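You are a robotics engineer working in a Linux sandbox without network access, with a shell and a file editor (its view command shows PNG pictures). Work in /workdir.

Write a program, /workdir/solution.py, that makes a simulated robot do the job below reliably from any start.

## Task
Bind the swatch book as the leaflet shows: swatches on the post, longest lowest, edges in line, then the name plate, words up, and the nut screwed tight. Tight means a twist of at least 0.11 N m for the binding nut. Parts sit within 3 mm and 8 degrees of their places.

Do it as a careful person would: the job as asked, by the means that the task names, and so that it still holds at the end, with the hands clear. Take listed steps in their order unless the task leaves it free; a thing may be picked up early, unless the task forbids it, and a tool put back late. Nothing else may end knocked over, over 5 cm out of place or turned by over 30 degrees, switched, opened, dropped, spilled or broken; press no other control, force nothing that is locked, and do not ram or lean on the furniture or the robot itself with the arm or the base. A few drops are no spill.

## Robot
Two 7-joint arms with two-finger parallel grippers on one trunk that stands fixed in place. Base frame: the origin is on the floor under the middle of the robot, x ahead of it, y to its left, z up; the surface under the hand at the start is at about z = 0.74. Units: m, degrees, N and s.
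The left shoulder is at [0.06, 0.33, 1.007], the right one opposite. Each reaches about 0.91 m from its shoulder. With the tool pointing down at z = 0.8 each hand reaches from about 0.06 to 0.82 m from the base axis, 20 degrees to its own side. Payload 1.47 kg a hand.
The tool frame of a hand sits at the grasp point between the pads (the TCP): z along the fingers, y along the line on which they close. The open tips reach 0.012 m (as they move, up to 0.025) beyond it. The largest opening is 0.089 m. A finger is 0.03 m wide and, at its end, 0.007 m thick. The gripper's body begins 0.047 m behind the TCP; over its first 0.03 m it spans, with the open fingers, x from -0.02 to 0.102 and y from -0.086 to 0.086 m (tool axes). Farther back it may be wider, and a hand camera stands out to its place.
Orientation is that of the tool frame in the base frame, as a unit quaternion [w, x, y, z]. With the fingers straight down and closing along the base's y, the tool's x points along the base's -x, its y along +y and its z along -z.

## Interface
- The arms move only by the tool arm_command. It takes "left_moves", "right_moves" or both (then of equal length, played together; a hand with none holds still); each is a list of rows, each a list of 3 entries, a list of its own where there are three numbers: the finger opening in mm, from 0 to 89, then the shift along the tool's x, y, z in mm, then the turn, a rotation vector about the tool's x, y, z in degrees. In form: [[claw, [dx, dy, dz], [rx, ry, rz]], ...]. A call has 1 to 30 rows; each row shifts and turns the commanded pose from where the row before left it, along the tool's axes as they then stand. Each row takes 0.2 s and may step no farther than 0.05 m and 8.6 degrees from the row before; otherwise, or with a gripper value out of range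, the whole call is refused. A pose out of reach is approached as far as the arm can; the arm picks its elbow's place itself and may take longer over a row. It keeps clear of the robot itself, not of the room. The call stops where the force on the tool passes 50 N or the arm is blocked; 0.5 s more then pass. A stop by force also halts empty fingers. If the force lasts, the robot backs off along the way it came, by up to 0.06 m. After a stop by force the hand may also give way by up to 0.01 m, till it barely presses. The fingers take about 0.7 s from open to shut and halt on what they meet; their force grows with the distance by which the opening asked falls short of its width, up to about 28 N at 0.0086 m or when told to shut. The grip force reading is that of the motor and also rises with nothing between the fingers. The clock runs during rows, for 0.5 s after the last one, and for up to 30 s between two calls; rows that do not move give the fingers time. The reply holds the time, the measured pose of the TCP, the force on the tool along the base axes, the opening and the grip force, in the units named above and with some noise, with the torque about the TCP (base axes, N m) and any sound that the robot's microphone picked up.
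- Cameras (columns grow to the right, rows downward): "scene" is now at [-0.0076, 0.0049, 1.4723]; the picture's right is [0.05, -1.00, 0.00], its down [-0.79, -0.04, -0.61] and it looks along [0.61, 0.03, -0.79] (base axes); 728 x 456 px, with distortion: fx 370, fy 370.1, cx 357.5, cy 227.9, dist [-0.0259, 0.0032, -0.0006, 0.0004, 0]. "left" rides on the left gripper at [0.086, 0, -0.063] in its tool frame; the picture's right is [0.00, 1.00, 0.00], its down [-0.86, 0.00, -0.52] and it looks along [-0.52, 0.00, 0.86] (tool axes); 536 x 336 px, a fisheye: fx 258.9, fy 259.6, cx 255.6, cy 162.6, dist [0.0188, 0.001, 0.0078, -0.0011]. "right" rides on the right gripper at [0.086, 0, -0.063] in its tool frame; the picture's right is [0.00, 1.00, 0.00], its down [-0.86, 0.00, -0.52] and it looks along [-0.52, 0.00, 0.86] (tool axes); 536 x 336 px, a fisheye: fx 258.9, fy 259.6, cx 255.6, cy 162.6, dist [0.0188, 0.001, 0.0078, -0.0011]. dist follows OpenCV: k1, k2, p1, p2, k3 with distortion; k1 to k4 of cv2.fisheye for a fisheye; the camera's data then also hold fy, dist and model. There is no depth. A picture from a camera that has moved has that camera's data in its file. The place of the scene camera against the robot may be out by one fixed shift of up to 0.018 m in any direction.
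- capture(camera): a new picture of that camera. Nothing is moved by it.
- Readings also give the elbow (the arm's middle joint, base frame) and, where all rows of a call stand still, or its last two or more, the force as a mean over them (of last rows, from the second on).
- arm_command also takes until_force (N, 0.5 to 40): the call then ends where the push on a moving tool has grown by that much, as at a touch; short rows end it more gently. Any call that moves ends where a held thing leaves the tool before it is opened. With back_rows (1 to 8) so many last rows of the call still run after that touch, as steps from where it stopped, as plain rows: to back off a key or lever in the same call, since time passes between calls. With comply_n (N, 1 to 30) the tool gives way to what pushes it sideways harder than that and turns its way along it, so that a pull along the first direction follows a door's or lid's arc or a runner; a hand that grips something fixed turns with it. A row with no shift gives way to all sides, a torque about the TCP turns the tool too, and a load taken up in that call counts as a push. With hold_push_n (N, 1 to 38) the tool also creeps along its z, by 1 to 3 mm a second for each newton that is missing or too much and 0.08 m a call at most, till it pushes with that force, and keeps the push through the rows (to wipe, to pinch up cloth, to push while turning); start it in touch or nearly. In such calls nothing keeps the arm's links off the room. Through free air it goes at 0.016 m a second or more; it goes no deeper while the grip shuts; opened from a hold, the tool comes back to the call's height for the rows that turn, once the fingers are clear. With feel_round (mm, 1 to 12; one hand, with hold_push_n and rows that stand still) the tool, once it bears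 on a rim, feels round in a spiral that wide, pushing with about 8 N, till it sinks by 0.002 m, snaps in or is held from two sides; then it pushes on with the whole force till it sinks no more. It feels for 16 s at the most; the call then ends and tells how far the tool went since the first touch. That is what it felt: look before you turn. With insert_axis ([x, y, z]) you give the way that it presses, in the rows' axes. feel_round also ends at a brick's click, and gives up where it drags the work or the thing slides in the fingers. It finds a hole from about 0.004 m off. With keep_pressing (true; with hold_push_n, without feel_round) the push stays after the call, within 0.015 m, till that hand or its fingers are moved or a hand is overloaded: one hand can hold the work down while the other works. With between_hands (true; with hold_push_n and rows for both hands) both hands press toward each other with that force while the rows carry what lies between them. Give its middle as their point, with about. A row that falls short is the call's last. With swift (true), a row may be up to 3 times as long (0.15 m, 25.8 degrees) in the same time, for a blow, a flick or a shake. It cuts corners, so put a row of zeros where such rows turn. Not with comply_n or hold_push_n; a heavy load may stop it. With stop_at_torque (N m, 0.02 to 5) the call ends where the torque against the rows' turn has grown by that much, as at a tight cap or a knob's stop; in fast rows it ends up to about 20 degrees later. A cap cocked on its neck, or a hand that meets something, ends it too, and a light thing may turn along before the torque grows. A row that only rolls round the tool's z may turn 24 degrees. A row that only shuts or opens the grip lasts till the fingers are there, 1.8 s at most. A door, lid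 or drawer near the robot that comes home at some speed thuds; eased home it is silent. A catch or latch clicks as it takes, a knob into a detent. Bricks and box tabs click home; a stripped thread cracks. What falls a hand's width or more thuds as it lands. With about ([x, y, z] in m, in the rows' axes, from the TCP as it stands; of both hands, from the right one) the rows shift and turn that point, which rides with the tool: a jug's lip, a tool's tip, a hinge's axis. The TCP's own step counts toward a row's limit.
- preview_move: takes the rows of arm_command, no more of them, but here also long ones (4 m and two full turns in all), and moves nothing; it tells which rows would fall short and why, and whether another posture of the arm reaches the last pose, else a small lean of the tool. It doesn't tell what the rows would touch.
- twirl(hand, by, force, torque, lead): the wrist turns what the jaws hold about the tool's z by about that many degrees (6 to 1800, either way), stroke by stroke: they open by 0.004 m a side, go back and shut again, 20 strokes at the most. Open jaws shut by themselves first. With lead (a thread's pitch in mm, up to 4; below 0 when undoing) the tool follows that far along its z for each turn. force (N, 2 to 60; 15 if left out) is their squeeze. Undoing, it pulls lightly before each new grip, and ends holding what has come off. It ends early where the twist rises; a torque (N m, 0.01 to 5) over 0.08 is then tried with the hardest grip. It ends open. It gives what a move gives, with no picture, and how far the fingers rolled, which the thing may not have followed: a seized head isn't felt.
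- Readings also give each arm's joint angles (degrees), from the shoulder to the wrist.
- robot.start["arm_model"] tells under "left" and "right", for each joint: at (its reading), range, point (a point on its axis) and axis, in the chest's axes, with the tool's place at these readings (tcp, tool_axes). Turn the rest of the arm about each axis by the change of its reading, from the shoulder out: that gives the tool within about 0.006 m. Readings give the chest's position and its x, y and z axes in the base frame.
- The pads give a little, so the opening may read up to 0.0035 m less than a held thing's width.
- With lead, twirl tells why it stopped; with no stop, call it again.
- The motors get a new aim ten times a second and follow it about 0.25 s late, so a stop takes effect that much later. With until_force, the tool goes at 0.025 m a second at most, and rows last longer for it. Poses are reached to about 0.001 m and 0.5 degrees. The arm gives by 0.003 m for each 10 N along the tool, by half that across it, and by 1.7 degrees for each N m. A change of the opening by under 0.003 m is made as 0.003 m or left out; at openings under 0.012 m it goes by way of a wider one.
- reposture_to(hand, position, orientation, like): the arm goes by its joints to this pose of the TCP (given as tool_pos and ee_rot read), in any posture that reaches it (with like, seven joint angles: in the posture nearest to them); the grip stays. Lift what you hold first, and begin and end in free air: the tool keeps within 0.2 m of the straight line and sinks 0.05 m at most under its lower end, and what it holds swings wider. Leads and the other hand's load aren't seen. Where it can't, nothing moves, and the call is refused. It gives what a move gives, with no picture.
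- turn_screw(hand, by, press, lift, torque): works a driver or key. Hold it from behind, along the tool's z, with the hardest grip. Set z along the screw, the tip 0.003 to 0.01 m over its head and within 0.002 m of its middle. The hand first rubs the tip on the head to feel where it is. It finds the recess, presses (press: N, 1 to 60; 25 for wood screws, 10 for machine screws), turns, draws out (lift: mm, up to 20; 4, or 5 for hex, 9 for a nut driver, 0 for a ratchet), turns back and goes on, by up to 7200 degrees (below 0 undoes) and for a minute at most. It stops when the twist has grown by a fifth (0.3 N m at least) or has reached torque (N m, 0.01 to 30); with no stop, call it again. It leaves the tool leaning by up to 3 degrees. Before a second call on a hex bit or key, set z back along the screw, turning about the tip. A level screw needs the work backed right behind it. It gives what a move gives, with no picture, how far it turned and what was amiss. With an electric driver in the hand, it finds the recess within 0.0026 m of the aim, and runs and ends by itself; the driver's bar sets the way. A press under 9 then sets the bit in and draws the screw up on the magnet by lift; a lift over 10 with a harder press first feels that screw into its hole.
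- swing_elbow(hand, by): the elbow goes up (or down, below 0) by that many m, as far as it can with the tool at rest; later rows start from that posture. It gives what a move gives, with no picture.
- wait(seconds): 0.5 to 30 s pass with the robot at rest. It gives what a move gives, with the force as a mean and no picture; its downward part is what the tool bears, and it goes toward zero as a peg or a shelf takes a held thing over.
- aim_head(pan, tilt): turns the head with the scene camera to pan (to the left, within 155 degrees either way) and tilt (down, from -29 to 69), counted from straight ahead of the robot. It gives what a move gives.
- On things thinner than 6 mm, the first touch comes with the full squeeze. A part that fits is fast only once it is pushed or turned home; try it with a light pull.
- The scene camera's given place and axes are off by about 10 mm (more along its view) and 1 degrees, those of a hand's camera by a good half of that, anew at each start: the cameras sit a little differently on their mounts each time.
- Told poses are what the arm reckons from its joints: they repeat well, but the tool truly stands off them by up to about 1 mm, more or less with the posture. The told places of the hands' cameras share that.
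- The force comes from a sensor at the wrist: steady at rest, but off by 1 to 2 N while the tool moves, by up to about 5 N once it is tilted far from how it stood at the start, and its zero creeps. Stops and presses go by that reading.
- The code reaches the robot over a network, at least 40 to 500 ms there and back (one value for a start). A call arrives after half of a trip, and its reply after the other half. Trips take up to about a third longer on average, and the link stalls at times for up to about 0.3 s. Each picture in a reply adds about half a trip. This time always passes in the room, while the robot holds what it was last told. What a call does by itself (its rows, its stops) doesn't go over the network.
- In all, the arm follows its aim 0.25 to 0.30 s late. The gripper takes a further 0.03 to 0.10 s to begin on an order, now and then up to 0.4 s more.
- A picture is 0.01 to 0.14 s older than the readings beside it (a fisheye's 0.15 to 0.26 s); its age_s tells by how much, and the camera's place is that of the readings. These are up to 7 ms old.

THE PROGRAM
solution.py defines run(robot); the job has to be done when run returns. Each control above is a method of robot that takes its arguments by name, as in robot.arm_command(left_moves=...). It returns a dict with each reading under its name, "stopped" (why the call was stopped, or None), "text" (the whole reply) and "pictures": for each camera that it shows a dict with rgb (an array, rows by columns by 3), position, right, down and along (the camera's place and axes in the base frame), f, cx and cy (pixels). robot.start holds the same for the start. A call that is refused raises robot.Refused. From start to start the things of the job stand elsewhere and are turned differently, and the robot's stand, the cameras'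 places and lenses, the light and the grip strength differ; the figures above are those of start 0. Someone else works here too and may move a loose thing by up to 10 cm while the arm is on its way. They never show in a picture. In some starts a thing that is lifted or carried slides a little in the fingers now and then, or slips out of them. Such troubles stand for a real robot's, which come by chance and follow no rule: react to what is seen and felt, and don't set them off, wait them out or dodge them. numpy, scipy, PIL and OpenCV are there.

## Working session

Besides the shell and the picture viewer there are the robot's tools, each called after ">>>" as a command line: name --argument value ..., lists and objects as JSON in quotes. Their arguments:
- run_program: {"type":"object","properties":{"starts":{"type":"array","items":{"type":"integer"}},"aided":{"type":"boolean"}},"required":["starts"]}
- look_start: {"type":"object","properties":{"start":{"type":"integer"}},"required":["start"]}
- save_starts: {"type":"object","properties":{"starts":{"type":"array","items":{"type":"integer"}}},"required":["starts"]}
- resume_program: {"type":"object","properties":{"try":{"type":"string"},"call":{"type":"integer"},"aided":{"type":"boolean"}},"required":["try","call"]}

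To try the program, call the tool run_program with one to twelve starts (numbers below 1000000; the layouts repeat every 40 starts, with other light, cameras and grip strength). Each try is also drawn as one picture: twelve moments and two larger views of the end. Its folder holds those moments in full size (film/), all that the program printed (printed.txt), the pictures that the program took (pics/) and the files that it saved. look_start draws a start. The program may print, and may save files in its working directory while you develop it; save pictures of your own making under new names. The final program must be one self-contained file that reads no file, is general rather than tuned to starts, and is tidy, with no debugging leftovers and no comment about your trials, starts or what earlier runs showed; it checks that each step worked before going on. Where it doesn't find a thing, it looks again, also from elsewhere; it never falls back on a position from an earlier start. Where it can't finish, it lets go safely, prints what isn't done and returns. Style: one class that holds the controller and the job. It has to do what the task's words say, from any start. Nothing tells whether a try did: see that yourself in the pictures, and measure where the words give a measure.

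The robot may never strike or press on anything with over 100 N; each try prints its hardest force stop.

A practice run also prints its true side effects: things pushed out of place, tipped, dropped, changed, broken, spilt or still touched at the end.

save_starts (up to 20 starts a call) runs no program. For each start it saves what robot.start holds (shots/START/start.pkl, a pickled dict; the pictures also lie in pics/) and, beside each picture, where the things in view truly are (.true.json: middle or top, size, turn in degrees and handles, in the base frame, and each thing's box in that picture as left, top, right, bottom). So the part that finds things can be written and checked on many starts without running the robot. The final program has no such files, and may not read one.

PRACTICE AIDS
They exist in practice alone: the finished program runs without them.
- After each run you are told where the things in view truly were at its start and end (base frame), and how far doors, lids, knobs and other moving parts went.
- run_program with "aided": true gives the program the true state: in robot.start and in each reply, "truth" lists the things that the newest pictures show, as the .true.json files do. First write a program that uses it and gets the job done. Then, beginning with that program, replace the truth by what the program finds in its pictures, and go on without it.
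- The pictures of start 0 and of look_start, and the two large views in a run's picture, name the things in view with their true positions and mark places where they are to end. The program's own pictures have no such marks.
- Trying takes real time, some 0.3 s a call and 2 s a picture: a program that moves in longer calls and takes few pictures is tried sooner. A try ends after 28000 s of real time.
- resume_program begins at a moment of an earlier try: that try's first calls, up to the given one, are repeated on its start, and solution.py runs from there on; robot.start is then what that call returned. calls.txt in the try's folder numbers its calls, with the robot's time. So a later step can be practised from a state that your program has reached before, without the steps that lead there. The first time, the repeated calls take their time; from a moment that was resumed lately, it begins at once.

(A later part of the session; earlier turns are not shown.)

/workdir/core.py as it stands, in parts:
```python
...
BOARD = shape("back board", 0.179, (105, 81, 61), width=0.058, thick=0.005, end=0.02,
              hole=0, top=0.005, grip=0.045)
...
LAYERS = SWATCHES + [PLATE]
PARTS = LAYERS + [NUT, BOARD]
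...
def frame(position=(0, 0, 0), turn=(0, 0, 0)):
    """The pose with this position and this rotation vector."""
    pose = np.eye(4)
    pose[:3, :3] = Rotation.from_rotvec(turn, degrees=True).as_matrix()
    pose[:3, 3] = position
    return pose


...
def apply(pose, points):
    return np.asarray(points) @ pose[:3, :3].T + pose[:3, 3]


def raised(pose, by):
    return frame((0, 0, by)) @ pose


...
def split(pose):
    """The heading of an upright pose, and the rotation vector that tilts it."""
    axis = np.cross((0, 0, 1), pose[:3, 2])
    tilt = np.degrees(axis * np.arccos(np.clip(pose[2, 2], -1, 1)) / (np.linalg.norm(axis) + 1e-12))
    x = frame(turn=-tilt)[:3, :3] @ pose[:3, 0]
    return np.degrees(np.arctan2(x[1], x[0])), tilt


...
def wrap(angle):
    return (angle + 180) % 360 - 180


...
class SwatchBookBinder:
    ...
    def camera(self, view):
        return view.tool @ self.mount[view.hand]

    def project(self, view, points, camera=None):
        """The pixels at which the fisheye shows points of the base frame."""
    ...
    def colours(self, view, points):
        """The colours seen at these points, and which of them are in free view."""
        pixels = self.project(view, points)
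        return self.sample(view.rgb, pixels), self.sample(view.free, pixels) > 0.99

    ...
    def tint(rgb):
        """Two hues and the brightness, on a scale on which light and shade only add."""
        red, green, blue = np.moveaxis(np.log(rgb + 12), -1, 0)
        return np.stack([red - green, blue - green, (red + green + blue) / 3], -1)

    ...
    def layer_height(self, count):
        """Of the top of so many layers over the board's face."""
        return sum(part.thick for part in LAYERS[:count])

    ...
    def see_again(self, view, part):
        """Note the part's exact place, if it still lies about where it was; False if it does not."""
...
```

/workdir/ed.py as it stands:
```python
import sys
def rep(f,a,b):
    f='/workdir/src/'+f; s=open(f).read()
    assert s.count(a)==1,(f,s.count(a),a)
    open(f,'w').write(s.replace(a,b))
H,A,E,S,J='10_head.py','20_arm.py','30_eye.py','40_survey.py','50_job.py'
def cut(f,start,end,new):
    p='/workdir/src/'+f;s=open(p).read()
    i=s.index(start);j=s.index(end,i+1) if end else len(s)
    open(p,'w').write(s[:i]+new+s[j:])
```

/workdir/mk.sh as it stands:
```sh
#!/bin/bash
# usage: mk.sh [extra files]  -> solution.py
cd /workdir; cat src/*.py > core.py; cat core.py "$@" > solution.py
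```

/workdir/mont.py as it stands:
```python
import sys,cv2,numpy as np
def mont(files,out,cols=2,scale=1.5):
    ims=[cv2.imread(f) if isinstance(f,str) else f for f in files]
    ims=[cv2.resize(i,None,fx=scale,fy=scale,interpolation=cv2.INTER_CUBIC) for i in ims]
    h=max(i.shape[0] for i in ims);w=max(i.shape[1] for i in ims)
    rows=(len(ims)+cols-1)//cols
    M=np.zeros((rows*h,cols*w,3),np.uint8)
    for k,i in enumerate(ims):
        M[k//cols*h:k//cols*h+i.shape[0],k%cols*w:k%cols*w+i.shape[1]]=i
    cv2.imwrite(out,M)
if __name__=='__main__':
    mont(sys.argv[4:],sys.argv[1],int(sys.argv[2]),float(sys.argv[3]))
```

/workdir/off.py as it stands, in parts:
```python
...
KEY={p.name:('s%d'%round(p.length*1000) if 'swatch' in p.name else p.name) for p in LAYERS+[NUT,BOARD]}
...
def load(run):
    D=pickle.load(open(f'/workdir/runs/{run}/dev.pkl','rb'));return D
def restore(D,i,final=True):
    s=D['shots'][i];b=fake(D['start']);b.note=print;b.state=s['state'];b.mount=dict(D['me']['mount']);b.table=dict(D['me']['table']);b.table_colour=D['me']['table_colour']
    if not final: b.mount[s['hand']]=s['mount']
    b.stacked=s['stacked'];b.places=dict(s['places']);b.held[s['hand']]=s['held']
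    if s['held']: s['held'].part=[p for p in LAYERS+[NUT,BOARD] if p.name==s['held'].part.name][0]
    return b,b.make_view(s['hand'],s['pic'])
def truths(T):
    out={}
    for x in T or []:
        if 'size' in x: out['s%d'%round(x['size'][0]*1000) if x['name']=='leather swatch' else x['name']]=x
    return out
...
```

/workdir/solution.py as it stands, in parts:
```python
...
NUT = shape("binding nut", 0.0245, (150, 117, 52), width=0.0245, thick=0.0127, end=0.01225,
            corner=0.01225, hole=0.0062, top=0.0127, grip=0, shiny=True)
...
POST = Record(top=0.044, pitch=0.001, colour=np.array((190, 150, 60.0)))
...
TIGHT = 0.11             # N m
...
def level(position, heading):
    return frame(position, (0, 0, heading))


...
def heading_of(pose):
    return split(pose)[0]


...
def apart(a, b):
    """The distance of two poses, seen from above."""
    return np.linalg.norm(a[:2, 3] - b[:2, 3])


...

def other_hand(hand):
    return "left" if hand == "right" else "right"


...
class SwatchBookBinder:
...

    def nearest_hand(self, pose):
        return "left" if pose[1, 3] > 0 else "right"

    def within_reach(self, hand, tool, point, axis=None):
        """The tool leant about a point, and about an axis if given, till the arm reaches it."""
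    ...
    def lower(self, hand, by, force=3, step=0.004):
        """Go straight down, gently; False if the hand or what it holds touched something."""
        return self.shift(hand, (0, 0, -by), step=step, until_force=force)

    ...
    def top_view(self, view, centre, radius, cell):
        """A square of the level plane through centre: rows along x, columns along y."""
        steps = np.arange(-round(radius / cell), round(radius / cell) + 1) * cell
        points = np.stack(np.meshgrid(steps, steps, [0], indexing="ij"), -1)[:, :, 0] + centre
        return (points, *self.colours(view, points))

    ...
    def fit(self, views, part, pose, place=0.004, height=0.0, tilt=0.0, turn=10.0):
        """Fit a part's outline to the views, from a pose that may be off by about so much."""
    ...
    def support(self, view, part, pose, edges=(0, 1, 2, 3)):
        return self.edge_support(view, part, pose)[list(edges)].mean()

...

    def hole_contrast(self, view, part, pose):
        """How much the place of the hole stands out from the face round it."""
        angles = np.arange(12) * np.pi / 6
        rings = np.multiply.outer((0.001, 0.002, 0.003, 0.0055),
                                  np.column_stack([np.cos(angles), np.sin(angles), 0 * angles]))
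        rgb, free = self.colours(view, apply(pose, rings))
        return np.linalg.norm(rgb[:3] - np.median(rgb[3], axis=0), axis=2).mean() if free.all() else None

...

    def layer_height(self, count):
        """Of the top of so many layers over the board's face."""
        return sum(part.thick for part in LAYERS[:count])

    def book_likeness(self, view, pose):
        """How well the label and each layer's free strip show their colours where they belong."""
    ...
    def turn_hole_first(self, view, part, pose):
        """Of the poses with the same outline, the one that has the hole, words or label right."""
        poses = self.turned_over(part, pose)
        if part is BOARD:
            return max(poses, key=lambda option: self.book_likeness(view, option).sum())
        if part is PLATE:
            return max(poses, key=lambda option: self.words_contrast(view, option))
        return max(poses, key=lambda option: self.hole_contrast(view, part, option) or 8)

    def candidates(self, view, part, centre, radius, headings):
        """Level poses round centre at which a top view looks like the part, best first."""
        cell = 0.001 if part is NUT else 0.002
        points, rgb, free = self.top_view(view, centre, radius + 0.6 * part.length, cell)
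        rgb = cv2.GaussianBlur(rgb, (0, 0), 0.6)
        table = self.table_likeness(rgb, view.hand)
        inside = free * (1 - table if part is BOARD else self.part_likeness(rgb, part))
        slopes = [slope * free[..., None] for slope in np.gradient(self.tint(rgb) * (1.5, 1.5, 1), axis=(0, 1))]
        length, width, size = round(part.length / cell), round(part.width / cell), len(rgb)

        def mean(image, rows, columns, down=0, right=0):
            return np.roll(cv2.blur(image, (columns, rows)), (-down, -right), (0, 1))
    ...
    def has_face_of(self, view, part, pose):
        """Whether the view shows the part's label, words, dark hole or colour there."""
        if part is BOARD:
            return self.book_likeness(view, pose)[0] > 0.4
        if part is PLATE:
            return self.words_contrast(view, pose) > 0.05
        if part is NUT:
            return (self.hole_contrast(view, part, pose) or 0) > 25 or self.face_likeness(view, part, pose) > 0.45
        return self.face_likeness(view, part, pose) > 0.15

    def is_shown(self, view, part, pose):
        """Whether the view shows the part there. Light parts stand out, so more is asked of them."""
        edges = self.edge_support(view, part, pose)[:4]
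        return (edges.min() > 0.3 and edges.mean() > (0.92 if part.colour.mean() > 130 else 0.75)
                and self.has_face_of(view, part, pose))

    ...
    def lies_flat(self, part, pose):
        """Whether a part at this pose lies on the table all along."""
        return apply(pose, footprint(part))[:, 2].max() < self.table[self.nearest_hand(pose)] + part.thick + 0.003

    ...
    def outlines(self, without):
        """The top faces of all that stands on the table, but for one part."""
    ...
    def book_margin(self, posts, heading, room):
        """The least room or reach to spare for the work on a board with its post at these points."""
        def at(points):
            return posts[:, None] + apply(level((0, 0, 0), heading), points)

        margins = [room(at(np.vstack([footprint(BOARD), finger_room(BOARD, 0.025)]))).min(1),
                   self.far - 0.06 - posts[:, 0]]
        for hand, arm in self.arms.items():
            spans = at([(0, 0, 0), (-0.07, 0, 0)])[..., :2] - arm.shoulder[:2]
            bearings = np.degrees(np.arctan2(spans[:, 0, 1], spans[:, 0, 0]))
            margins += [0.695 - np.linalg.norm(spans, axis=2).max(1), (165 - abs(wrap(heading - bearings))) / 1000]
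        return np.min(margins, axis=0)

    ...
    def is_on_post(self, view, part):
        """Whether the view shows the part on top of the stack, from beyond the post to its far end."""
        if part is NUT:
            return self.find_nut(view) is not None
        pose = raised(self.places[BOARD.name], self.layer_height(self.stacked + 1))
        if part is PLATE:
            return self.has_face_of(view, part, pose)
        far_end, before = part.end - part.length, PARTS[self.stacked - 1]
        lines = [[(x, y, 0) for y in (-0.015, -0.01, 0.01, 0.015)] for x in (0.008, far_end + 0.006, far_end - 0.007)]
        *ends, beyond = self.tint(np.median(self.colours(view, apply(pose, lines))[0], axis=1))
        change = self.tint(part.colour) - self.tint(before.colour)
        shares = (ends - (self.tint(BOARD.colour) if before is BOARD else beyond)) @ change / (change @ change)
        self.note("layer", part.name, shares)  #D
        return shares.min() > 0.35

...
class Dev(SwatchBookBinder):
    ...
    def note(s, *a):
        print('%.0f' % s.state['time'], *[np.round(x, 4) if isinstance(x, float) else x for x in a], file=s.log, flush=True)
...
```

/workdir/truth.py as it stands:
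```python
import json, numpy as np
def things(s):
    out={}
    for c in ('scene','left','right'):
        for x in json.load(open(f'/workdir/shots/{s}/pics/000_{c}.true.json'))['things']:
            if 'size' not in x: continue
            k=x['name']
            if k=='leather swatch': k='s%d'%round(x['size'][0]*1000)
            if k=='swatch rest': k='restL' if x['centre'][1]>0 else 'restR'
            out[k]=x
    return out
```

```bash
cd /workdir; for r in 037_start83 037_start112 037_start110; do echo == $r; grep -n -B9 -A16 "PICK MISSED" runs/$r/dev.txt | cut -c1-220; done
```

```text
== 037_start83
177-482 threaded name plate 0.05
178-486 look 40 left add/inspect/look_at j 14 22 16 96 -6 64 20 name plate[617, 63, 770, 168, 0]
179-486 seen back board [-0.34  1.73 -0.08] 1.0068 [0.85 0.72 1.   0.91 0.  ] True
180-486 grasp binding nut left at [0. 0.] -30 bites [8.24 8.24] slant 0 tilt 0 True
181-490 look 41 left run/add/pick j 7 10 17 131 -5 39 -2
182-490 seen binding nut [-0.1  -0.14  0.03] 0.0 [1. 1. 1. 1. 1.] True
183-496 stop left lower  the force on the tool changed by as much as was asked; the commanded  F [-0.1, 0.2, 0.4] p [0.4758, 0.1441, 0.7694]
184-496 at pick [-0.1  -0.26 -0.12] [0. 0.] -30 bites [8.64 8.64]
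185-498 gripped binding nut 0.0183 0.1 [ 0.16 -0.26 16.39] [-0.4, 0.0, 0.1] height 0.0639
186:499 PICK MISSED binding nut 0.0183
187-505 look 42 left pick/locate/look_at j 7 -5 14 121 2 64 109 binding nut[529, 178, 746, 111, 0]
188-508 look 43 left locate/confirm/look_at j 5 7 12 117 -2 56 108
189-514 look 44 left locate/confirm/look_at j -3 8 23 115 -4 57 -68
190-514 confirm binding nut [529.19 177.26 753.01] 0.0197 2.4753 [1. 1. 1. 1.] [1. 1. 1. 1.] [np.True_, np.True_] True
191-514 grasp binding nut left at [0. 0.] -15 bites [10.7 10.7] slant 0 tilt 0 True
192-519 look 45 left run/add/pick j 5 16 14 122 -6 42 7
193-519 seen binding nut [-0.06 -0.47  0.02] -0.0197 [1. 1. 1. 1. 1.] True
194-525 at pick [ 0.67 -0.09  0.84] [0. 0.] -15 bites [10.7 10.7]
195-526 gripped binding nut 0.0248 21.6 [-0.7  -0.04 15.5 ] [-0.3, -0.1, -0.2] height 0.063
196-533 look 46 left run/add/thread j -3 39 27 89 -21 56 -75 binding nut[643, 141, 806, 21, 0]
197-533 held [ 0.1  -0.32  0.09] [1.   0.33 1.   0.   1.  ]
198-533 post [ 0.  -0.9] 61.114273 0.8108 [106.77  82.19  32.51]
199-538 hover [ 0.01  0.04 15.19]
200-540 through 4.0139 [ 0.21 -0.26  8.69] [-0.5, 0.1, -0.4]
201-542 stop left lower  the force on the tool changed by as much as was asked; the commanded  F [-0.1, 0.0, 0.1] p [0.6249, 0.0591, 0.8074]
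202-542 threaded binding nut 0.0248
== 037_start112
189-600 down 0.369 [-0.2, 0.2, 0.1]
190-600 threaded name plate 0.0499
191-605 look 41 right add/inspect/look_at j 54 45 -37 65 26 77 109 name plate[613, -31, 773, 92, 7] pronged buckle[660, 570, 762, -2, 0] pronged buckle[660, 630, 762, 2, 0]
192-605 seen back board [-1.42 -0.4  -0.1 ] -0.4131 [1.   0.73 1.   0.67 0.  ] True
193-605 grasp binding nut right at [0. 0.] 75 bites [ 6.41 10.88] slant 13 tilt 13 False
194-613 look 42 right run/add/pick j 24 65 -6 44 7 58 -56 pronged buckle[660, 570, 762, -2, 0] pronged buckle[660, 630, 762, 2, 0]
195-613 seen binding nut [-0.29 -0.53  0.  ] 0.0 [1. 1. 1. 1. 1.] True
196-620 at pick [-0.11  0.49  0.92] [0. 0.] 75 bites [ 6.09 10.56]
197-622 gripped binding nut 0.0185 0.0 [-0.93 -0.38 17.98] [0.0, 0.1, 0.3] height 0.0652
198:623 PICK MISSED binding nut 0.0185
199-632 look 43 right pick/locate/look_at j 34 51 -33 49 27 76 99 binding nut[831, 25, 746, -6, 0] pronged buckle[660, 570, 762, -2, 0] pronged buckle[660, 630, 762, 2, 0]
200-636 reposture right [ 0.45 -0.46  0.94] [41.1, -16.8, -56.0, 131.0, -16.1, 59.6, 84.4]
201-644 look 44 left locate/confirm/look_at j 25 54 -6 49 6 62 110
202-650 look 45 left locate/confirm/look_at j 14 58 20 45 -19 64 -61
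203-650 confirm binding nut [831.41  26.14 752.61] -0.0241 1.2377 [1. 1. 1. 1.] [1. 1. 1. 1.] [np.True_, np.True_] True
204-650 grasp binding nut left at [0. 0.] 150 bites [6.62 8.43] slant 30 tilt 30 False
205-662 look 46 left run/add/pick j 30 68 -19 48 25 37 161
206-662 seen binding nut [0.17 0.33 0.06] 0.0241 [1. 1. 1. 1. 1.] True
207-669 at pick [0.05 0.38 0.57] [0. 0.] 150 bites [6.62 8.43]
208-671 gripped binding nut 0.0253 25.3 [ 2.6  -0.74 19.15] [-2.5, 0.9, 2.2] height 0.0654
209-683 stop left lower  the force on the tool changed by as much as was asked; the commanded  F [-2.3, 0.8, -0.3] p [0.5145, -0.0139, 0.7707]
210-686 grasp binding nut right at [0. 0.] -120 bites [10.7 10.7] slant 0 tilt 0 True
211-691 reposture left [0.45 0.46 0.94] [123.3, 11.6, -143.5, 131.3, 8.1, 58.3, 94.8]
212-700 look 47 right run/add/pick j 11 29 26 106 -16 49 15 binding nut[521, -17, 746, -7, 0] pronged buckle[660, 570, 762, -2, 0] pronged buckle[660, 630, 762, 2, 0]
213-700 seen binding nut [-1.32 -0.24  0.  ] -150.1559 [1. 1. 1. 1. 1.] True
214-707 at pick [-0.08 -0.02  0.44] [0. 0.] 30 bites [10.7 10.7]
== 037_start110
31-120 table left 0.0005 [0.0, 0.0, 0.5] [0.52 0.   0.  ]
32-139 stop right lower  the force on the tool changed by as much as was asked; the commanded  F [-0.2, -0.1, 0.1] p [0.5194, -0.0003, 0.7652]
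33-139 table right 0.0001 [-0.2, -0.1, 0.1] [0.52 0.   0.  ]
34-143 margin -0.1084 0.02 30 [ 0.53 -0.11  0.  ]
35-143 grasp back board right at [10.  0.] 180 bites [3.1 3.1] slant 0 tilt 0 True
36-150 look 12 right pick/inspect/look_at j 21 50 0 52 0 70 136 pronged buckle[660, 520, 762, -2, 0] pronged buckle[660, 580, 762, 2, 0]
37-150 seen back board [ 1.35 -1.27 -0.14] -0.1284 [0.98 0.97 1.   0.93 0.  ] True
38-164 at pick [1.03 0.67 1.96] [10.  0.] 180 bites [5.6 5.6]
39-166 gripped back board 0.0524 1.4 [ 8.92 -3.56 21.9 ] [1.7, -1.1, 6.1] height 0.0324
40:167 PICK MISSED back board 0.0524
41-178 look 13 right pick/locate/look_at j 19 49 2 45 -1 78 110 back board[752, -83, 762, 65, 0] pronged buckle[660, 520, 762, -2, 0] pronged buckle[660, 580, 762, 2, 0]
42-183 look 14 right locate/confirm/look_at j 19 51 1 50 -1 72 110 pronged buckle[660, 520, 762, -2, 0] pronged buckle[660, 580, 762, 2, 0]
43-190 look 15 right locate/confirm/look_at j 7 55 28 48 -24 75 -61 pronged buckle[660, 520, 762, -2, 0] pronged buckle[660, 580, 762, 2, 0]
44-190 confirm back board [750.36 -83.32 745.25] -115.2946 2.7955 [0.75 0.93 1.   0.91] [0.9  0.99 0.87 1.  ] [np.True_, np.True_] True
45-190 margin -0.1192 0.02 30 [ 0.53 -0.11  0.  ]
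46-190 grasp back board right at [-10.   0.] 180 bites [5.6 5.6] slant 0 tilt 0 True
47-201 look 16 right pick/inspect/look_at j 20 54 0 43 0 78 134 pronged buckle[660, 520, 762, -2, 0] pronged buckle[660, 580, 762, 2, 0]
48-201 seen back board [ 0.8   0.08 -0.16] -0.0567 [0.98 0.93 1.   0.96 0.  ] True
49-215 at pick [ 0.25  0.34 -0.44] [-10.   0.] 180 bites [5.6 5.6]
50-217 gripped back board 0.058 24.9 [-10.63   0.13  16.45] [0.0, 0.0, 2.3] height 0.027
51-229 stop right lower  the force on the tool changed by as much as was asked; the commanded  F [0.1, 0.3, -0.2] p [0.5288, -0.0988, 0.7618]
52-238 look 17 right bring_book/inspect/look_at j 17 17 16 103 -6 61 121 back board[524, -40, 762, 95, 0] pronged buckle[660, 520, 762, -2, 0] pronged buckle[660, 580, 762, 2, 0]
53-238 seen back board [ 0.01  0.13 -0.1 ] 0.0851 [0.81 0.96 1.   0.97 0.  ] True
54-238 margin 0.018 0.02 0 [ 0.53 -0.11  0.  ]
55-238 grasp black swatch right at [-25.   0.] 0 bites [6. 6.] slant 0 tilt 0 True
56-248 look 18 right run/add/pick j -21 42 37 90 -29 58 -73 pronged buckle[660, 520, 762, -2, 0]
```

```bash
cd /workdir; cat runs/03[237]_*/dev.txt | grep " layer " | awk '{print $3, $5,$6,$7,$8}' | tr -d '[]' | awk '{a[$1]=a[$1] " " $2 "/" $3} END{for(k in a) print k, a[k]}' | cut -c1-480; cat off.py; sed -n 100,125p runs/037_start110/dev.txt | cut -c1-160
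```

```text
orange  0.98/1.02 0.97/0.97 0.96/0.97 0.99/1.04 0.95/0.98 1.02/1.04 0.99/1.02 1./1.01 0.97/1.01 0.97/0.97 0.97/0.99 0.94/0.86 0.98/0.99 0.96/0.89 1./1.03 0.96/1.01 0.99/1. 0.99/1.01 0.99/1.01 0.99/1.01 0.98/1.03 0.96/0.99 0.96/0.96 0.98/1. 0.92/0.81 0.9/0.8 0.98/1.03 0.88/0.8 0.94/0.85 0.96/1.01 0.94/0.91 0.98/1. 0.98/0.99 0.97/1.02
brown  0.78/0.82 0.84/0.78 0.54/0.86 1.05/0.96 0.65/0.83 0.89/0.94 1.01/0.88 0.92/0.86 0.98/0.98 1.11/0.91 0.91/0.9 0.42/0.73 0.99/0.9 0.49/0.74 0.92/0.86 0.81/0.9 0.72/0.88 0.72/0.76 0.77/0.72 0.87/0.8 0.91/0.9 0.78/0.81 1.08/0.77 0.64/0.89 0.28/0.51 0.28/0.58 0.42/0.57 0.88/0.86 0.36/0.56 0.47/0.66 0.95/0.93 0.7/0.75 0.85/0.84 0.55/0.81 0.67/0.84
red  0.73/1.07 0.85/1.01 0.84/0.96 0.79/1.16 0.74/1.02 0.84/1.1 0.78/1.09 0.82/1.1 0.78/1.09 0.83/0.99 0.79/1.09 0.94/0.88 0.85/1.01 0.95/0.91 0.71/1.03 0.77/1.1 0.84/1.04 0.86/1.11 0.83/1.07 0.78/1.13 0.72/1.04 0.79/1.06 0.76/1. 0.84/1.1 0.99/0.8 0.97/0.77 0.75/1.09 0.94/0.75 1.02/0.84 0.73/1.07 0.81/0.89 0.88/1.06 0.82/0.98 0.8/1.04
white  1.47/1.33 1.27/1.22 1.39/1.24 1.3/1.25 1.35/1.38 1.31/1.27 1.31/1.26 1.29/1.29 1.37/1.31 1.34/1.24 1.35/1.32 0.92/1.1 1.32/1.31 1.03/1.14 1.36/1.29 1.3/1.25 1.52/1.4 1.37/1.31 1.44/1.34 1.35/1.3 1.27/1.3 1.44/1.39 1.5/1.31 1.41/1.35 0.89/1. 0.98/1.06 1.24/1.28 0.98/1.11 1.05/1.17 1.29/1.24 1.66/1.31 1.28/1.24 1.24/1.27 1.24/1.29
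tan  0.87/0.86 1./0.86 0.79/0.84 1.04/0.96 0.95/0.9 0.96/0.94 1.02/0.93 0.98/0.92 0.97/0.92 1.04/0.92 0.95/0.9 0.67/0.77 0.9/0.85 0.74/0.81 0.99/0.92 0.85/0.85 1.09/0.88 1.21/0.97 1.24/0.94 1.2/0.96 0.96/0.89 0.92/0.96 1.13/0.95 0.92/0.9 0.73/0.77 0.57/0.68 0.95/0.91 0.59/0.66 0.72/0.77 0.96/0.89 0.83/0.78 0.92/0.89 1./0.9 0.86/0.9
black  0.71/1.17 0.89/0.99 1.21/1.15 0.63/1.02 0.98/0.99 0.87/1.08 0.72/1.05 1.16/1.29 0.85/1.21 0.46/0.59 1.06/1.31 0.9/0.59 0.88/1.08 1.06/0.78 0.81/1.17 1.01/1.39 0.66/0.81 0.72/0.77 1.02/1.05 0.65/0.84 0.8/1.07 0.68/0.8 0.87/1.28 0.85/1.03 0.98/0.51 1.02/0.69 1.09/1.39 1.1/0.66 1.11/0.79 0.97/1.41 0.76/0.96 0.82/0.98 0.89/0.87 0.93/0.95
green  0.96/0.99 0.97/0.96 0.97/1. 1.01/1.04 0.93/0.99 1.01/1.04 1.04/1.03 1./1.04 1.02/1.05 0.99/1.02 1.01/1.04 0.86/0.84 1./1.01 0.93/0.94 0.98/1.01 1.01/1.02 0.94/0.99 0.98/0.99 0.91/0.97 1.01/1.05 1.01/1.06 0.92/0.98 0.95/1. 0.93/1.04 0.8/0.82 0.82/0.78 0.99/1.04 0.86/0.78 0.88/0.88 1./1.04 0.9/0.94 0.99/1.01 1.01/1.01 0.99/1.03
blue  0.97/1.02 0.94/0.96 1.01/1.05 1.04/1.09 0.94/1.04 1.04/1.09 1.01/1.05 1.01/1.05 1.04/1.11 0.97/0.99 0.99/1.03 0.85/0.88 0.98/0.99 0.86/0.92 1./1.03 0.97/1.02 0.96/0.99 0.98/1.01 0.92/0.93 1./1.02 1.08/1.12 0.99/1.06 0.97/1. 0.99/1.05 0.79/0.8 0.75/0.73 1.01/1.07 0.75/0.75 0.81/0.81 1.02/1.09 0.91/0.95 1.01/1.04 0.97/1.04 1.01/1.06
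import pickle,numpy as np,importlib,sys
from types import SimpleNamespace as NS
from core import *
from truth import things
np.set_printoptions(precision=2,suppress=True,linewidth=200)
KEY={p.name:('s%d'%round(p.length*1000) if 'swatch' in p.name else p.name) for p in LAYERS+[NUT,BOARD]}
def fake(d): return SwatchBookBinder(NS(start=d))
def true_pose(p,T):
    t=T[KEY[p.name]];return level([*t['centre'][:2],0.74+p.top],t['yaw']+180)@frame((p.length/2-p.end,0,0))
import cv2,glob
from mont import mont
def load(run):
    D=pickle.load(open(f'/workdir/runs/{run}/dev.pkl','rb'));return D
def restore(D,i,final=True):
    s=D['shots'][i];b=fake(D['start']);b.note=print;b.state=s['state'];b.mount=dict(D['me']['mount']);b.table=dict(D['me']['table']);b.table_colour=D['me']['table_colour']
    if not final: b.mount[s['hand']]=s['mount']
    b.stacked=s['stacked'];b.places=dict(s['places']);b.held[s['hand']]=s['held']
    if s['held']: s['held'].part=[p for p in LAYERS+[NUT,BOARD] if p.name==s['held'].part.name][0]
    return b,b.make_view(s['hand'],s['pic'])
def truths(T):
    out={}
    for x in T or []:
        if 'size' in x: out['s%d'%round(x['size'][0]*1000) if x['name']=='leather swatch' else x['name']]=x
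    return out
def draw(b,v,items=(),k=1,mask=False,crop=None):
    im=v.rgb[...,::-1].astype(np.uint8).copy()
    if mask: im[v.free<1]=im[v.free<1]//2+np.uint8([100,0,0])
    x0,y0,x1,y1=crop or (0,0,im.shape[1],im.shape[0]);x0=max(0,x0);y0=max(0,y0)
    im=cv2.resize(im[y0:y1,x0:x1],None,fx=k,fy=k,interpolation=cv2.INTER_CUBIC)
    for part,pose in items:
        if pose is None: continue
        for p in b.project(v,apply(pose,b.outline(part)[0])): cv2.circle(im,(int(round((p[0]-x0+.5)*k-.5)),int(round((p[1]-y0+.5)*k-.5))),0 if k<3 else 1,(0,255,255) if part is not POST else (255,0,255),-1)
    return im
404 gripped brown swatch 0.0497 15.9 [29.84 -0.13 15.81] [0.0, 0.3, 0.1] height 0.0612
411 look 31 right run/add/thread j 23 26 11 107 -7 47 124 s141[522, -4, 798, 94, 6] pronged buckle[660, 520, 762, -2, 0] pronged buckle[660, 580, 762, 2, 0]
411 held [ 1.31 -0.78 -0.37] [0.67 0.12 0.   0.03 1.  ]
411 SLID? 0.56568974 0.99860203 [29.36  0.52 19.05] [ 1.26 -5.98 -0.12]
411 post [-1.8   1.35] 27.780764 0.7093 [79.66 61.22 25.31]
415 hover [ 0.03 -0.31  4.9 ]
418 through 4.8024 [ 0.23 -0.01 -1.9 ] [0.1, 0.1, -0.3]
420 stop right lower  the force on the tool changed by as much as was asked; the commanded  F [-0.4, 0.4, 0.4] p [0.527, -0.0824, 0.7937]
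427 down -0.582 [-0.2, 0.4, 0.1]
427 threaded brown swatch 0.0497
433 look 32 right add/inspect/look_at j 18 17 15 103 -5 62 120 s141[525, -57, 749, 95, 0] pronged buckle[660, 520, 762, -2, 0] pronged buckle[660, 580, 762, 2, 
433 seen back board [-0.85  0.93  0.2 ] -0.142 [1.   0.94 1.   0.88 0.  ] True
433 layer brown swatch [0.42 0.57]
433 grasp red swatch right at [-25.   0.] 0 bites [6. 6.] slant 0 tilt 0 True
442 look 33 right run/add/pick j -15 10 21 131 -6 40 -88 pronged buckle[660, 520, 762, -2, 0]
442 seen red swatch [-0.19 -0.06  0.03] -0.0551 [1.   1.   1.   0.98 1.  ] True
450 at pick [-0.04  0.22  0.07] [-25.   0.] 0 bites [6. 6.]
451 gripped red swatch 0.0497 21.6 [24.83  0.03 17.34] [-0.2, 0.6, -0.4] height 0.06
462 look 34 right run/add/thread j 30 26 4 108 -2 47 121 s128[521, -6, 803, 94, 0] pronged buckle[660, 580, 762, 2, 0]
462 held [ 0.04 -0.16  0.04] [1. 1. 0. 1. 1.]
462 post [-0.3  0. ] 27.727016 0.815 [102.89  77.8   30.11]
472 hover [0.09 0.12 5.44]
475 through 4.1308 [ 0.19 -0.03 -1.23] [0.0, 0.1, -0.5]
478 down 0.2059 [0.2, 0.4, -0.2]
478 threaded red swatch 0.0497
484 look 35 right add/inspect/look_at j 29 16 3 103 -1 61 118 s128[526, -63, 752, 94, 0] pronged buckle[660, 520, 762, -2, 0] pronged buckle[660, 580, 762, 2, 0
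```

```bash
cd /workdir; export OMP_NUM_THREADS=1 OPENBLAS_NUM_THREADS=1; ./mk.sh; cat > t_on.py <<'E'
from off import *
import os,collections
R=collections.defaultdict(list)
def shares(b,view,part,n,w,dx=0):
    pose = raised(b.places[BOARD.name], b.layer_height(n + 1))@frame((dx,0,0))
    far_end, before = part.end - part.length, PARTS[n - 1]
    lines = [[(x, y, 0) for y in (-0.015, -0.01, 0.01, 0.015)] for x in (0.008, far_end + 0.006, far_end - 0.007)]
    W=np.array((1,1,w))
    *ends, beyond = b.tint(np.median(b.colours(view, apply(pose, lines))[0], axis=1))*W
    change = (b.tint(part.colour) - b.tint(before.colour))*W
    return ((ends - (b.tint(BOARD.colour)*W if before is BOARD else beyond)) @ change / (change @ change)).min()
for run in sorted(os.listdir('runs')):
    if run[:3] not in('032','033','037'): continue
    D=load(run)
    for i,s in enumerate(D['shots']):
        if not s['tag'].startswith('add/inspect') or s['stacked']>7: continue
        b,v=restore(D,i);b.note=lambda *a:None;n=b.stacked
        T=truths(s['truth']);k=KEY[LAYERS[n].name]
        if k not in T or abs(T[k]['centre'][2]-(0.7464+0.0029*n))>0.002 or abs(wrap(T[k]['yaw']-T['back board']['yaw']))>8: continue
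        if not b.see_again(v,BOARD): continue
        for w in (1,.5,.25):
            R[w,n,'pos'].append(shares(b,v,LAYERS[n],n,w))
            if n<7: R[w,n+1,'neg'].append(shares(b,v,LAYERS[n+1],n+1,w))
for w in (1,.5,.25):
    print(w)
    for n in range(8): print('  ',LAYERS[n].name,len(R[w,n,'pos']),np.sort(R[w,n,'pos'])[:4],np.sort(R[w,n,'neg'])[-4:])
E
python3 t_on.py
```

```text
1
   black swatch 34 [0.46 0.51 0.59 0.63] []
   brown swatch 35 [0.11 0.28 0.28 0.36] [0.03 0.04 0.06 0.07]
   red swatch 34 [0.71 0.72 0.73 0.73] [0.03 0.04 0.05 0.06]
   blue swatch 34 [0.73 0.75 0.79 0.81] [0.01 0.02 0.02 0.03]
   green swatch 34 [0.78 0.78 0.8  0.84] [0.03 0.03 0.04 0.04]
   orange swatch 34 [0.8  0.8  0.81 0.85] [0.03 0.04 0.04 0.04]
   tan swatch 34 [0.57 0.59 0.67 0.72] [0.01 0.01 0.02 0.02]
   white swatch 34 [0.89 0.92 0.98 0.98] [0.07 0.07 0.11 0.12]
0.5
   black swatch 34 [0.65 0.7  0.72 0.74] []
   brown swatch 35 [0.14 0.61 0.63 0.67] [0.01 0.01 0.05 0.06]
   red swatch 34 [0.74 0.74 0.75 0.75] [0.02 0.04 0.04 0.07]
   blue swatch 34 [0.73 0.76 0.8  0.81] [0.01 0.01 0.02 0.03]
   green swatch 34 [0.78 0.78 0.8  0.84] [0.03 0.04 0.04 0.04]
   orange swatch 34 [0.79 0.79 0.8  0.84] [0.02 0.03 0.03 0.04]
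   tan swatch 34 [0.63 0.64 0.74 0.75] [-0.01 -0.01  0.    0.01]
   white swatch 34 [0.82 0.89 0.9  0.91] [0.03 0.07 0.07 0.08]
0.25
   black swatch 34 [0.69 0.75 0.76 0.77] []
   brown swatch 35 [0.16 0.7  0.7  0.72] [0.   0.01 0.02 0.03]
   red swatch 34 [0.75 0.75 0.75 0.76] [0.01 0.04 0.04 0.08]
   blue swatch 34 [0.74 0.76 0.8  0.81] [0.01 0.02 0.02 0.03]
   green swatch 34 [0.78 0.78 0.8  0.84] [0.03 0.04 0.04 0.05]
   orange swatch 34 [0.78 0.78 0.79 0.83] [0.02 0.02 0.03 0.04]
   tan swatch 34 [0.64 0.66 0.75 0.77] [-0.01 -0.01 -0.    0.01]
   white swatch 34 [0.78 0.84 0.87 0.89] [0.03 0.03 0.05 0.06]
```

```bash
cd /workdir; python3 - <<'E'
from ed import *
rep(J,"""        *ends, beyond = self.tint(np.median(self.colours(view, apply(pose, lines))[0], axis=1))
        change = self.tint(part.colour) - self.tint(before.colour)
        shares = (ends - (self.tint(BOARD.colour) if before is BOARD else beyond)) @ change / (change @ change)
""","""        *ends, beyond = self.tint(np.median(self.colours(view, apply(pose, lines))[0], axis=1))
        change = self.tint(part.colour) - self.tint(before.colour)
        trusted = change * (1, 1, 0.08)     # the hand's shadow upsets the brightness
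        shares = (ends - (self.tint(BOARD.colour) if before is BOARD else beyond)) @ trusted / (change @ trusted)
""")
E
cat > final.sh <<'E'
#!/bin/bash
cd /workdir; cat src/*.py | grep -v '#D$' > solution.py; python3 -m py_compile solution.py && wc -l solution.py
E
chmod +x final.sh; ./final.sh; awk 'length>120{print FNR": "length": "$0}' solution.py; python3 - <<'E'
import ast,re
src=open('/workdir/solution.py').read();t=ast.parse(src)
for n in ast.walk(t):
    if isinstance(n,ast.FunctionDef):
        if len(re.findall(r'\b'+n.name+r'\b',src))<2: print('unused def',n.name)
        st={x.id for x in ast.walk(n) if isinstance(x,ast.Name) and isinstance(x.ctx,ast.Store)}|{a.arg for a in n.args.args}
        ld={x.id for x in ast.walk(n) if isinstance(x,ast.Name) and isinstance(x.ctx,ast.Load)}
        if st-ld-{'_'}: print('unused in',n.name,st-ld-{'_'})
for n in t.body:
    if isinstance(n,ast.Assign):
        for x in n.targets:
            if len(re.findall(r'\b'+x.id+r'\b',src))<2: print('unused const',x.id)
for a in set(re.findall(r'self\.(\w+) = ',src))|set(re.findall(r'[(, ](\w+)=',src)):
    if len(re.findall(r'\.'+a+r'\b',src))<1: print('kw never read as attr:',a,end='; ')
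E
```

```text
1459 solution.py
688: 122:             if score > best_score and abs(pose[2, 3] - centre[2]) < 2 * slack + 0.002 and self.is_shown(view, part, pose):
732: 121:         poses = [self.fit([view], NUT, raised(book, down + gap), place=0.003, height=0.002) for gap in (0, 0.003, 0.006)]
827: 121:         shown = self.support(view, part, found) > (0.55 if part is BOARD or self.has_face_of(view, part, found) else 0.8)
923: 124:             outlines.append(apply(book, [(x, y, POST.top - BOARD.thick) for x in (-0.004, 0.004) for y in (-0.004, 0.004)]))
1017: 129:         ready = slant < 2 if part is NUT else part is BOARD or (hold[0, 0] > 0.5 and -0.042 < hold[0, 3] < -0.012 and slant < 15)
1018: 127:         return Record(hand=hand, tool=raised(tool, lift), hold=hold, width=width, bites=bites - lift, slant=slant, ready=ready)
1028: 121:         missed = sum(np.allclose(grasp.tool, tool, atol=0.1) and apart(grasp.tool, tool) < 0.008 for tool in self.misses)
1121: 123:                 edge = apply(centre @ level((0, 0, 0), turn), (-(part.width if turn % 180 else part.length) / 2, aside, 0))
1123: 127:                 swept = apply(start, [(x, y, 0) for x in np.arange(-0.009, length + 0.013, 0.003) for y in (-0.017, 0, 0.017)])
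1296: 131:         return np.linalg.norm(pose[:2, 3]) < 0.003 and (gap < 0.009 if part is NUT else gap < 0.002 and abs(heading_of(pose)) < 15)
1349: 129:         touched = distance < 0.004 and angle < 3 and not self.lower(hand, self.tool(hand)[2, 3] - tool[2, 3] + 0.005, step=0.003)
1430: 129:             gap = None if nut is None else nut[2, 3] - NUT.thick - self.places[BOARD.name][2, 3] - self.layer_height(len(LAYERS))
unused def __init__
unused in nearest_hand {'self'}
unused in hole_contrast {'part'}
unused in layer_height {'self'}
unused in candidates {'points'}
unused in book_margin {'hand'}
kw never read as attr: position; kw never read as attr: still; kw never read as attr: key; kw never read as attr: step; kw never read as attr: point; kw never read as attr: iterations; kw never read as attr: orientation; kw never read as attr: light; kw never read as attr: goal; kw never read as attr: keep_pressing; kw never read as attr: insert_axis; kw never read as attr: down; kw never read as attr: right; kw never read as attr: indexing; kw never read as attr: margin; kw never read as attr: slack; kw never read as attr: sink; kw never read as attr: stop_at_torque; kw never read as attr: place; kw never read as attr: headings; kw never read as attr: until_force; kw never read as attr: hue; kw never read as attr: rounds; kw never read as attr: tilt; kw never read as attr: like; kw never read as attr: feel_round; kw never read as attr: keepdims; kw never read as attr: atol; kw never read as attr: axis; kw never read as attr: force; kw never read as attr: without; kw never read as attr: hold_push_n; 
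```

```bash
cd /workdir; python3 - <<'E'
from ed import *
rep(E,"""            if score > best_score and abs(pose[2, 3] - centre[2]) < 2 * slack + 0.002 and self.is_shown(view, part, pose):
""","""            at_height = abs(pose[2, 3] - centre[2]) < 2 * slack + 0.002
            if score > best_score and at_height and self.is_shown(view, part, pose):
""")
rep(E,"""        poses = [self.fit([view], NUT, raised(book, down + gap), place=0.003, height=0.002) for gap in (0, 0.003, 0.006)]
""","""        poses = [self.fit([view], NUT, raised(book, down + gap), place=0.003, height=0.002)
                 for gap in (0, 0.003, 0.006)]
""")
rep(S,"""        shown = self.support(view, part, found) > (0.55 if part is BOARD or self.has_face_of(view, part, found) else 0.8)
""","""        least = 0.55 if part is BOARD or self.has_face_of(view, part, found) else 0.8
        shown = self.support(view, part, found) > least
""")
rep(S,"""            outlines.append(apply(book, [(x, y, POST.top - BOARD.thick) for x in (-0.004, 0.004) for y in (-0.004, 0.004)]))
""","""            post = [(x, y, POST.top - BOARD.thick) for x in (-0.004, 0.004) for y in (-0.004, 0.004)]
            outlines.append(apply(book, post))
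""")
rep(J,"""        ready = slant < 2 if part is NUT else part is BOARD or (hold[0, 0] > 0.5 and -0.042 < hold[0, 3] < -0.012 and slant < 15)
        return Record(hand=hand, tool=raised(tool, lift), hold=hold, width=width, bites=bites - lift, slant=slant, ready=ready)
""","""        hole_in_view = hold[0, 0] > 0.5 and -0.042 < hold[0, 3] < -0.012
        ready = slant < 2 if part is NUT else part is BOARD or (hole_in_view and slant < 15)
        return Record(hand=hand, tool=raised(tool, lift), hold=hold, width=width, bites=bites - lift,
                      slant=slant, ready=ready)
""")
rep(J,"""        missed = sum(np.allclose(grasp.tool, tool, atol=0.1) and apart(grasp.tool, tool) < 0.008 for tool in self.misses)
""","""        missed = sum(np.allclose(grasp.tool, tool, atol=0.1) and apart(grasp.tool, tool) < 0.008
                     for tool in self.misses)
""")
rep(J,"""                edge = apply(centre @ level((0, 0, 0), turn), (-(part.width if turn % 180 else part.length) / 2, aside, 0))
""","""                half = (part.width if turn % 180 else part.length) / 2
                edge = apply(centre @ level((0, 0, 0), turn), (-half, aside, 0))
""")
rep(J,"""                swept = apply(start, [(x, y, 0) for x in np.arange(-0.009, length + 0.013, 0.003) for y in (-0.017, 0, 0.017)])
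""","""                swept = apply(start, [(x, y, 0) for x in np.arange(-0.009, length + 0.013, 0.003)
                                      for y in (-0.017, 0, 0.017)])
""")
rep(J,"""        return np.linalg.norm(pose[:2, 3]) < 0.003 and (gap < 0.009 if part is NUT else gap < 0.002 and abs(heading_of(pose)) < 15)
""","""        seated = gap < 0.009 if part is NUT else gap < 0.002 and abs(heading_of(pose)) < 15
        return seated and np.linalg.norm(pose[:2, 3]) < 0.003
""")
rep(J,"""        touched = distance < 0.004 and angle < 3 and not self.lower(hand, self.tool(hand)[2, 3] - tool[2, 3] + 0.005, step=0.003)
""","""        way = self.tool(hand)[2, 3] - tool[2, 3] + 0.005
        touched = distance < 0.004 and angle < 3 and not self.lower(hand, way, step=0.003)
""")
rep(J,"""            gap = None if nut is None else nut[2, 3] - NUT.thick - self.places[BOARD.name][2, 3] - self.layer_height(len(LAYERS))
            self.note("bound", twist, gap, crooked)  #D
            if twist > TIGHT and gap is not None and gap < 0.004 and not crooked:
""","""            seat = self.places[BOARD.name][2, 3] + self.layer_height(len(LAYERS)) + NUT.thick
            self.note("bound", twist, nut is not None and nut[2, 3] - seat, crooked)  #D
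            if twist > TIGHT and nut is not None and nut[2, 3] < seat + 0.004 and not crooked:
""")
rep(E,"def hole_contrast(self, view, part, pose):","def hole_contrast(self, view, pose):")
rep(E,"self.hole_contrast(view, part, option)","self.hole_contrast(view, option)")
rep(E,"self.hole_contrast(view, part, pose)","self.hole_contrast(view, pose)")
rep(E,"""        points, rgb, free = self.top_view(view, centre, radius + 0.6""","""        _, rgb, free = self.top_view(view, centre, radius + 0.6""")
rep(S,"for hand, arm in self.arms.items():","for arm in self.arms.values():")
rep(E,"""    def layer_height(self, count):
        \"\"\"Of the top of so many layers over the board's face.\"\"\"
        return sum(part.thick for part in LAYERS[:count])

""","")
rep(A,"""    def nearest_hand(self, pose):
        return "left" if pose[1, 3] > 0 else "right"

""","")
rep(H,"""def other_hand(hand):""","""def layer_height(count):
    \"\"\"Of the top of so many layers over the board's face.\"\"\"
    return sum(part.thick for part in LAYERS[:count])


def nearest_hand(pose):
    return "left" if pose[1, 3] > 0 else "right"


def other_hand(hand):""")
import glob
for f in glob.glob('src/*.py'):
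    s=open(f).read(); open(f,'w').write(s.replace('self.layer_height','layer_height').replace('self.nearest_hand','nearest_hand'))
E
./final.sh; awk 'length>120{print FNR": "length": "$0}' solution.py; cat r_drop.py; grep -c . runs/031_*/dev.txt; grep -l "upside" *.py
```

```text
1472 solution.py
class Drop(Dev):
    def travel(s, hand, goal, still=2):
        h = s.held[hand]
        if h and s.left.get(h.part.name, 0) > 0:
            s.left[h.part.name] -= 1
            other = other_hand(hand)
            if HANDS[other] * (s.tool(other)[1, 3] - goal[1, 3]) < 0.3: s.park(other)
            s.rise(hand)
            above = raised(goal, max(0, s.carrying_height(hand) - goal[2, 3]))
            P = s.path(hand, above, 0.005); f = s.rng.uniform(0.1, 1)
            s.move(hand, P[int(f * (len(P) - 1))])
            c = s.claw[hand]; s.set_claw(hand, h.width + 0.006); s.set_claw(hand, c)
            s.T(hand, h.part, 'DROPPED %.2f' % f)
            return False
        return super().travel(hand, goal, still)
    def add(s, part):
        t = s.state['time']; super().add(part); s.note('ADDED', part.name, 'in %.0f' % (s.state['time'] - t))
    def bind(s): return 0
def run(robot):
    b = Drop(robot); b.left = {p.name: 1 for p in PARTS}; b.rng = np.random.default_rng(int(1e5 * abs(robot.start['left_tool_pos'][1])))
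    try:
        b.run()
    finally:
        b.dump()
runs/031_start2/dev.txt:361
runs/031_start39/dev.txt:468
runs/031_start8/dev.txt:384
```

```bash
cd /workdir; grep -H "DROPPED.*\(binding nut\|name plate\)" runs/*/dev.txt | sed 's/tcp.*\[(/[(/' | cut -c1-150; echo; grep -Ho "\(binding nut\|name plate\|s[0-9]*\)\[[^]]*, \(1[0-9][0-9]\|[6-9][0-9]\)\]" runs/0[23]*/dev.txt | head -30; echo; grep -H "left the tool" -A1 runs/0{2[4-9],3}*/dev.txt | grep -o "FAILED [a-z]* [a-z]*" | sort | uniq -c
```

```text
runs/029_start25/dev.txt:1090 DROPPED 0.12 name plate [([560, -109, 753], -80.0, 26)]
runs/029_start25/dev.txt:1226 DROPPED 0.20 binding nut [([689, -95, 746], 83.0, 0)]
runs/030_start7/dev.txt:1031 DROPPED 0.14 name plate [([510, -30, 750], -62.0, 17)]
runs/030_start7/dev.txt:1147 DROPPED 0.60 binding nut [([514, 31, 746], 39.0, 180)]
runs/030_start8/dev.txt:990 DROPPED 0.87 name plate [([579, -31, 765], -22.0, 13)]
runs/030_start8/dev.txt:1069 DROPPED 0.63 binding nut [([159, 96, 52], 161.0, 0)]
runs/031_start2/dev.txt:816 DROPPED 0.55 name plate [([532, 82, 745], -79.0, 5)]
runs/031_start2/dev.txt:906 DROPPED 0.79 binding nut [([532, 167, 746], -79.0, 180)]
runs/031_start39/dev.txt:1300 DROPPED 0.10 name plate [([486, -52, 753], -91.0, 24)]
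runs/031_start39/dev.txt:1412 DROPPED 0.12 binding nut [([773, 63, 746], 80.0, 180)]
runs/031_start8/dev.txt:972 DROPPED 0.87 name plate [([584, -30, 764], -19.0, 13)]
runs/031_start8/dev.txt:1050 DROPPED 0.63 binding nut [([480, 108, 746], 63.0, 0)]

runs/030_start7/dev.txt:binding nut[514, 31, 746, 39, 180]
runs/030_start7/dev.txt:binding nut[426, 13, 746, 39, 180]
runs/030_start7/dev.txt:binding nut[557, 64, 806, 55, 179]
runs/030_start7/dev.txt:binding nut[630, 19, 779, 55, 180]
runs/031_start2/dev.txt:binding nut[532, 167, 746, -79, 180]
runs/031_start2/dev.txt:binding nut[497, 159, 806, -55, 180]
runs/031_start2/dev.txt:binding nut[569, 129, 779, -57, 180]
runs/031_start39/dev.txt:binding nut[773, 63, 746, 80, 180]
runs/031_start39/dev.txt:binding nut[546, -23, 746, 80, 180]
runs/031_start39/dev.txt:binding nut[417, -79, 806, -6, 180]
runs/031_start39/dev.txt:binding nut[459, -147, 779, -7, 180]

      1 FAILED black swatch
      3 FAILED brown swatch
      1 FAILED green swatch
      2 FAILED name plate
```

```bash
cd /workdir; python3 - <<'E'
import glob,re,collections
C=collections.Counter();n=0;nn=0
for f in sorted(glob.glob('runs/0[123]*/dev.txt')):
    L=open(f).read().split('\n')
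    if not any('gripped black' in l for l in L): continue
    harness=any('DROPPED' in l for l in L)
    n+=1;part=None;ev=[];k=0
    nn+=any('gripped binding' in l for l in L)
    for l in L:
        m=re.search(r'gripped (\w+ \w+)',l)
        if m: part=m.group(1);k+=1
        if 'left the tool' in l: ev.append((part,k,l.split()[0]));C[part]+=1
    if ev: print(f.split('/')[1],harness,ev)
print(n,nn,C)
E
```

```text
022_start3 False [('back board', 1, '155')]
022_start32 False [('back board', 1, '125')]
024_start18 False [('back board', 1, '148')]
024_start3 False [('back board', 1, '164')]
026_start18 False [('back board', 1, '144'), ('name plate', 11, '601')]
026_start22 False [('name plate', 10, '606')]
028_start3 False [('brown swatch', 3, '258'), ('binding nut', 12, '694')]
029_start39 True [('brown swatch', 6, '340')]
030_start39 True [('green swatch', 15, '883')]
030_start7 True [('tan swatch', 18, '910')]
031_start39 True [('green swatch', 13, '739'), ('green swatch', 15, '863')]
032_start46 False [('brown swatch', 2, '171')]
032_start47 False [('binding nut', 11, '519'), ('binding nut', 12, '828')]
032_start49 False [('back board', 1, '150')]
032_start54 False [('blue swatch', 5, '315'), ('green swatch', 6, '342')]
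033_start55 False [('black swatch', 7, '444'), ('black swatch', 8, '485'), ('black swatch', 11, '637')]
033_start59 False [('brown swatch', 3, '218')]
033_start63 False [('name plate', 10, '514')]
033_start66 False [('blue swatch', 5, '288'), ('name plate', 11, '481')]
033_start67 False [('back board', 1, '148')]
037_start111 False [('brown swatch', 3, '235')]
65 49 Counter({'back board': 7, 'brown swatch': 5, 'name plate': 4, 'green swatch': 4, 'binding nut': 3, 'black swatch': 3, 'blue swatch': 2, 'tan swatch': 1})
```

```bash
cd /workdir; export OMP_NUM_THREADS=1 OPENBLAS_NUM_THREADS=1; ./mk.sh; cat > t_up.py <<'E'
from off import *
ims=[]
for run in ('030_start7','031_start2','031_start39','037_start83'):
    D=load(run);k=0
    for i,s in enumerate(D['shots']):
        T=truths(s['truth'])
        if s['stacked']!=9 or 'binding nut' not in T or not('pick' in s['tag'] or 'confirm' in s['tag'] or 'thread' in s['tag']): continue
        t=T['binding nut']
        if (t['tilt']>90)!=(run[:3]!='037'): continue
        b,v=restore(D,i);c=np.array(t['centre']);p=b.project(v,c).astype(int)
        r=int(0.022*v.lens['f']/np.linalg.norm(c-b.camera(v)[:3,3]))
        im=np.pad(v.rgb,((200,200),(200,200),(0,0)))[p[1]+200-r:p[1]+200+r,p[0]+200-r:p[0]+200+r]
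        im=cv2.resize(im[...,::-1].astype(np.uint8),(200,200),interpolation=cv2.INTER_CUBIC)
        cv2.putText(im,f"{run[4:]} {i} {s['tag'].split('/')[-2][:4]}{s['tag'].split('/')[-1][:4]}",(2,12),0,.4,(255,255,255));ims.append(im);k+=1
        if k==6: break
    ims+= [np.zeros((200,200,3),np.uint8)]*(6-k)
cv2.imwrite('v/up.png',np.vstack([np.hstack(ims[i:i+6]) for i in range(0,len(ims),6)]))
E
python3 t_up.py
```

```text
(no output)
```

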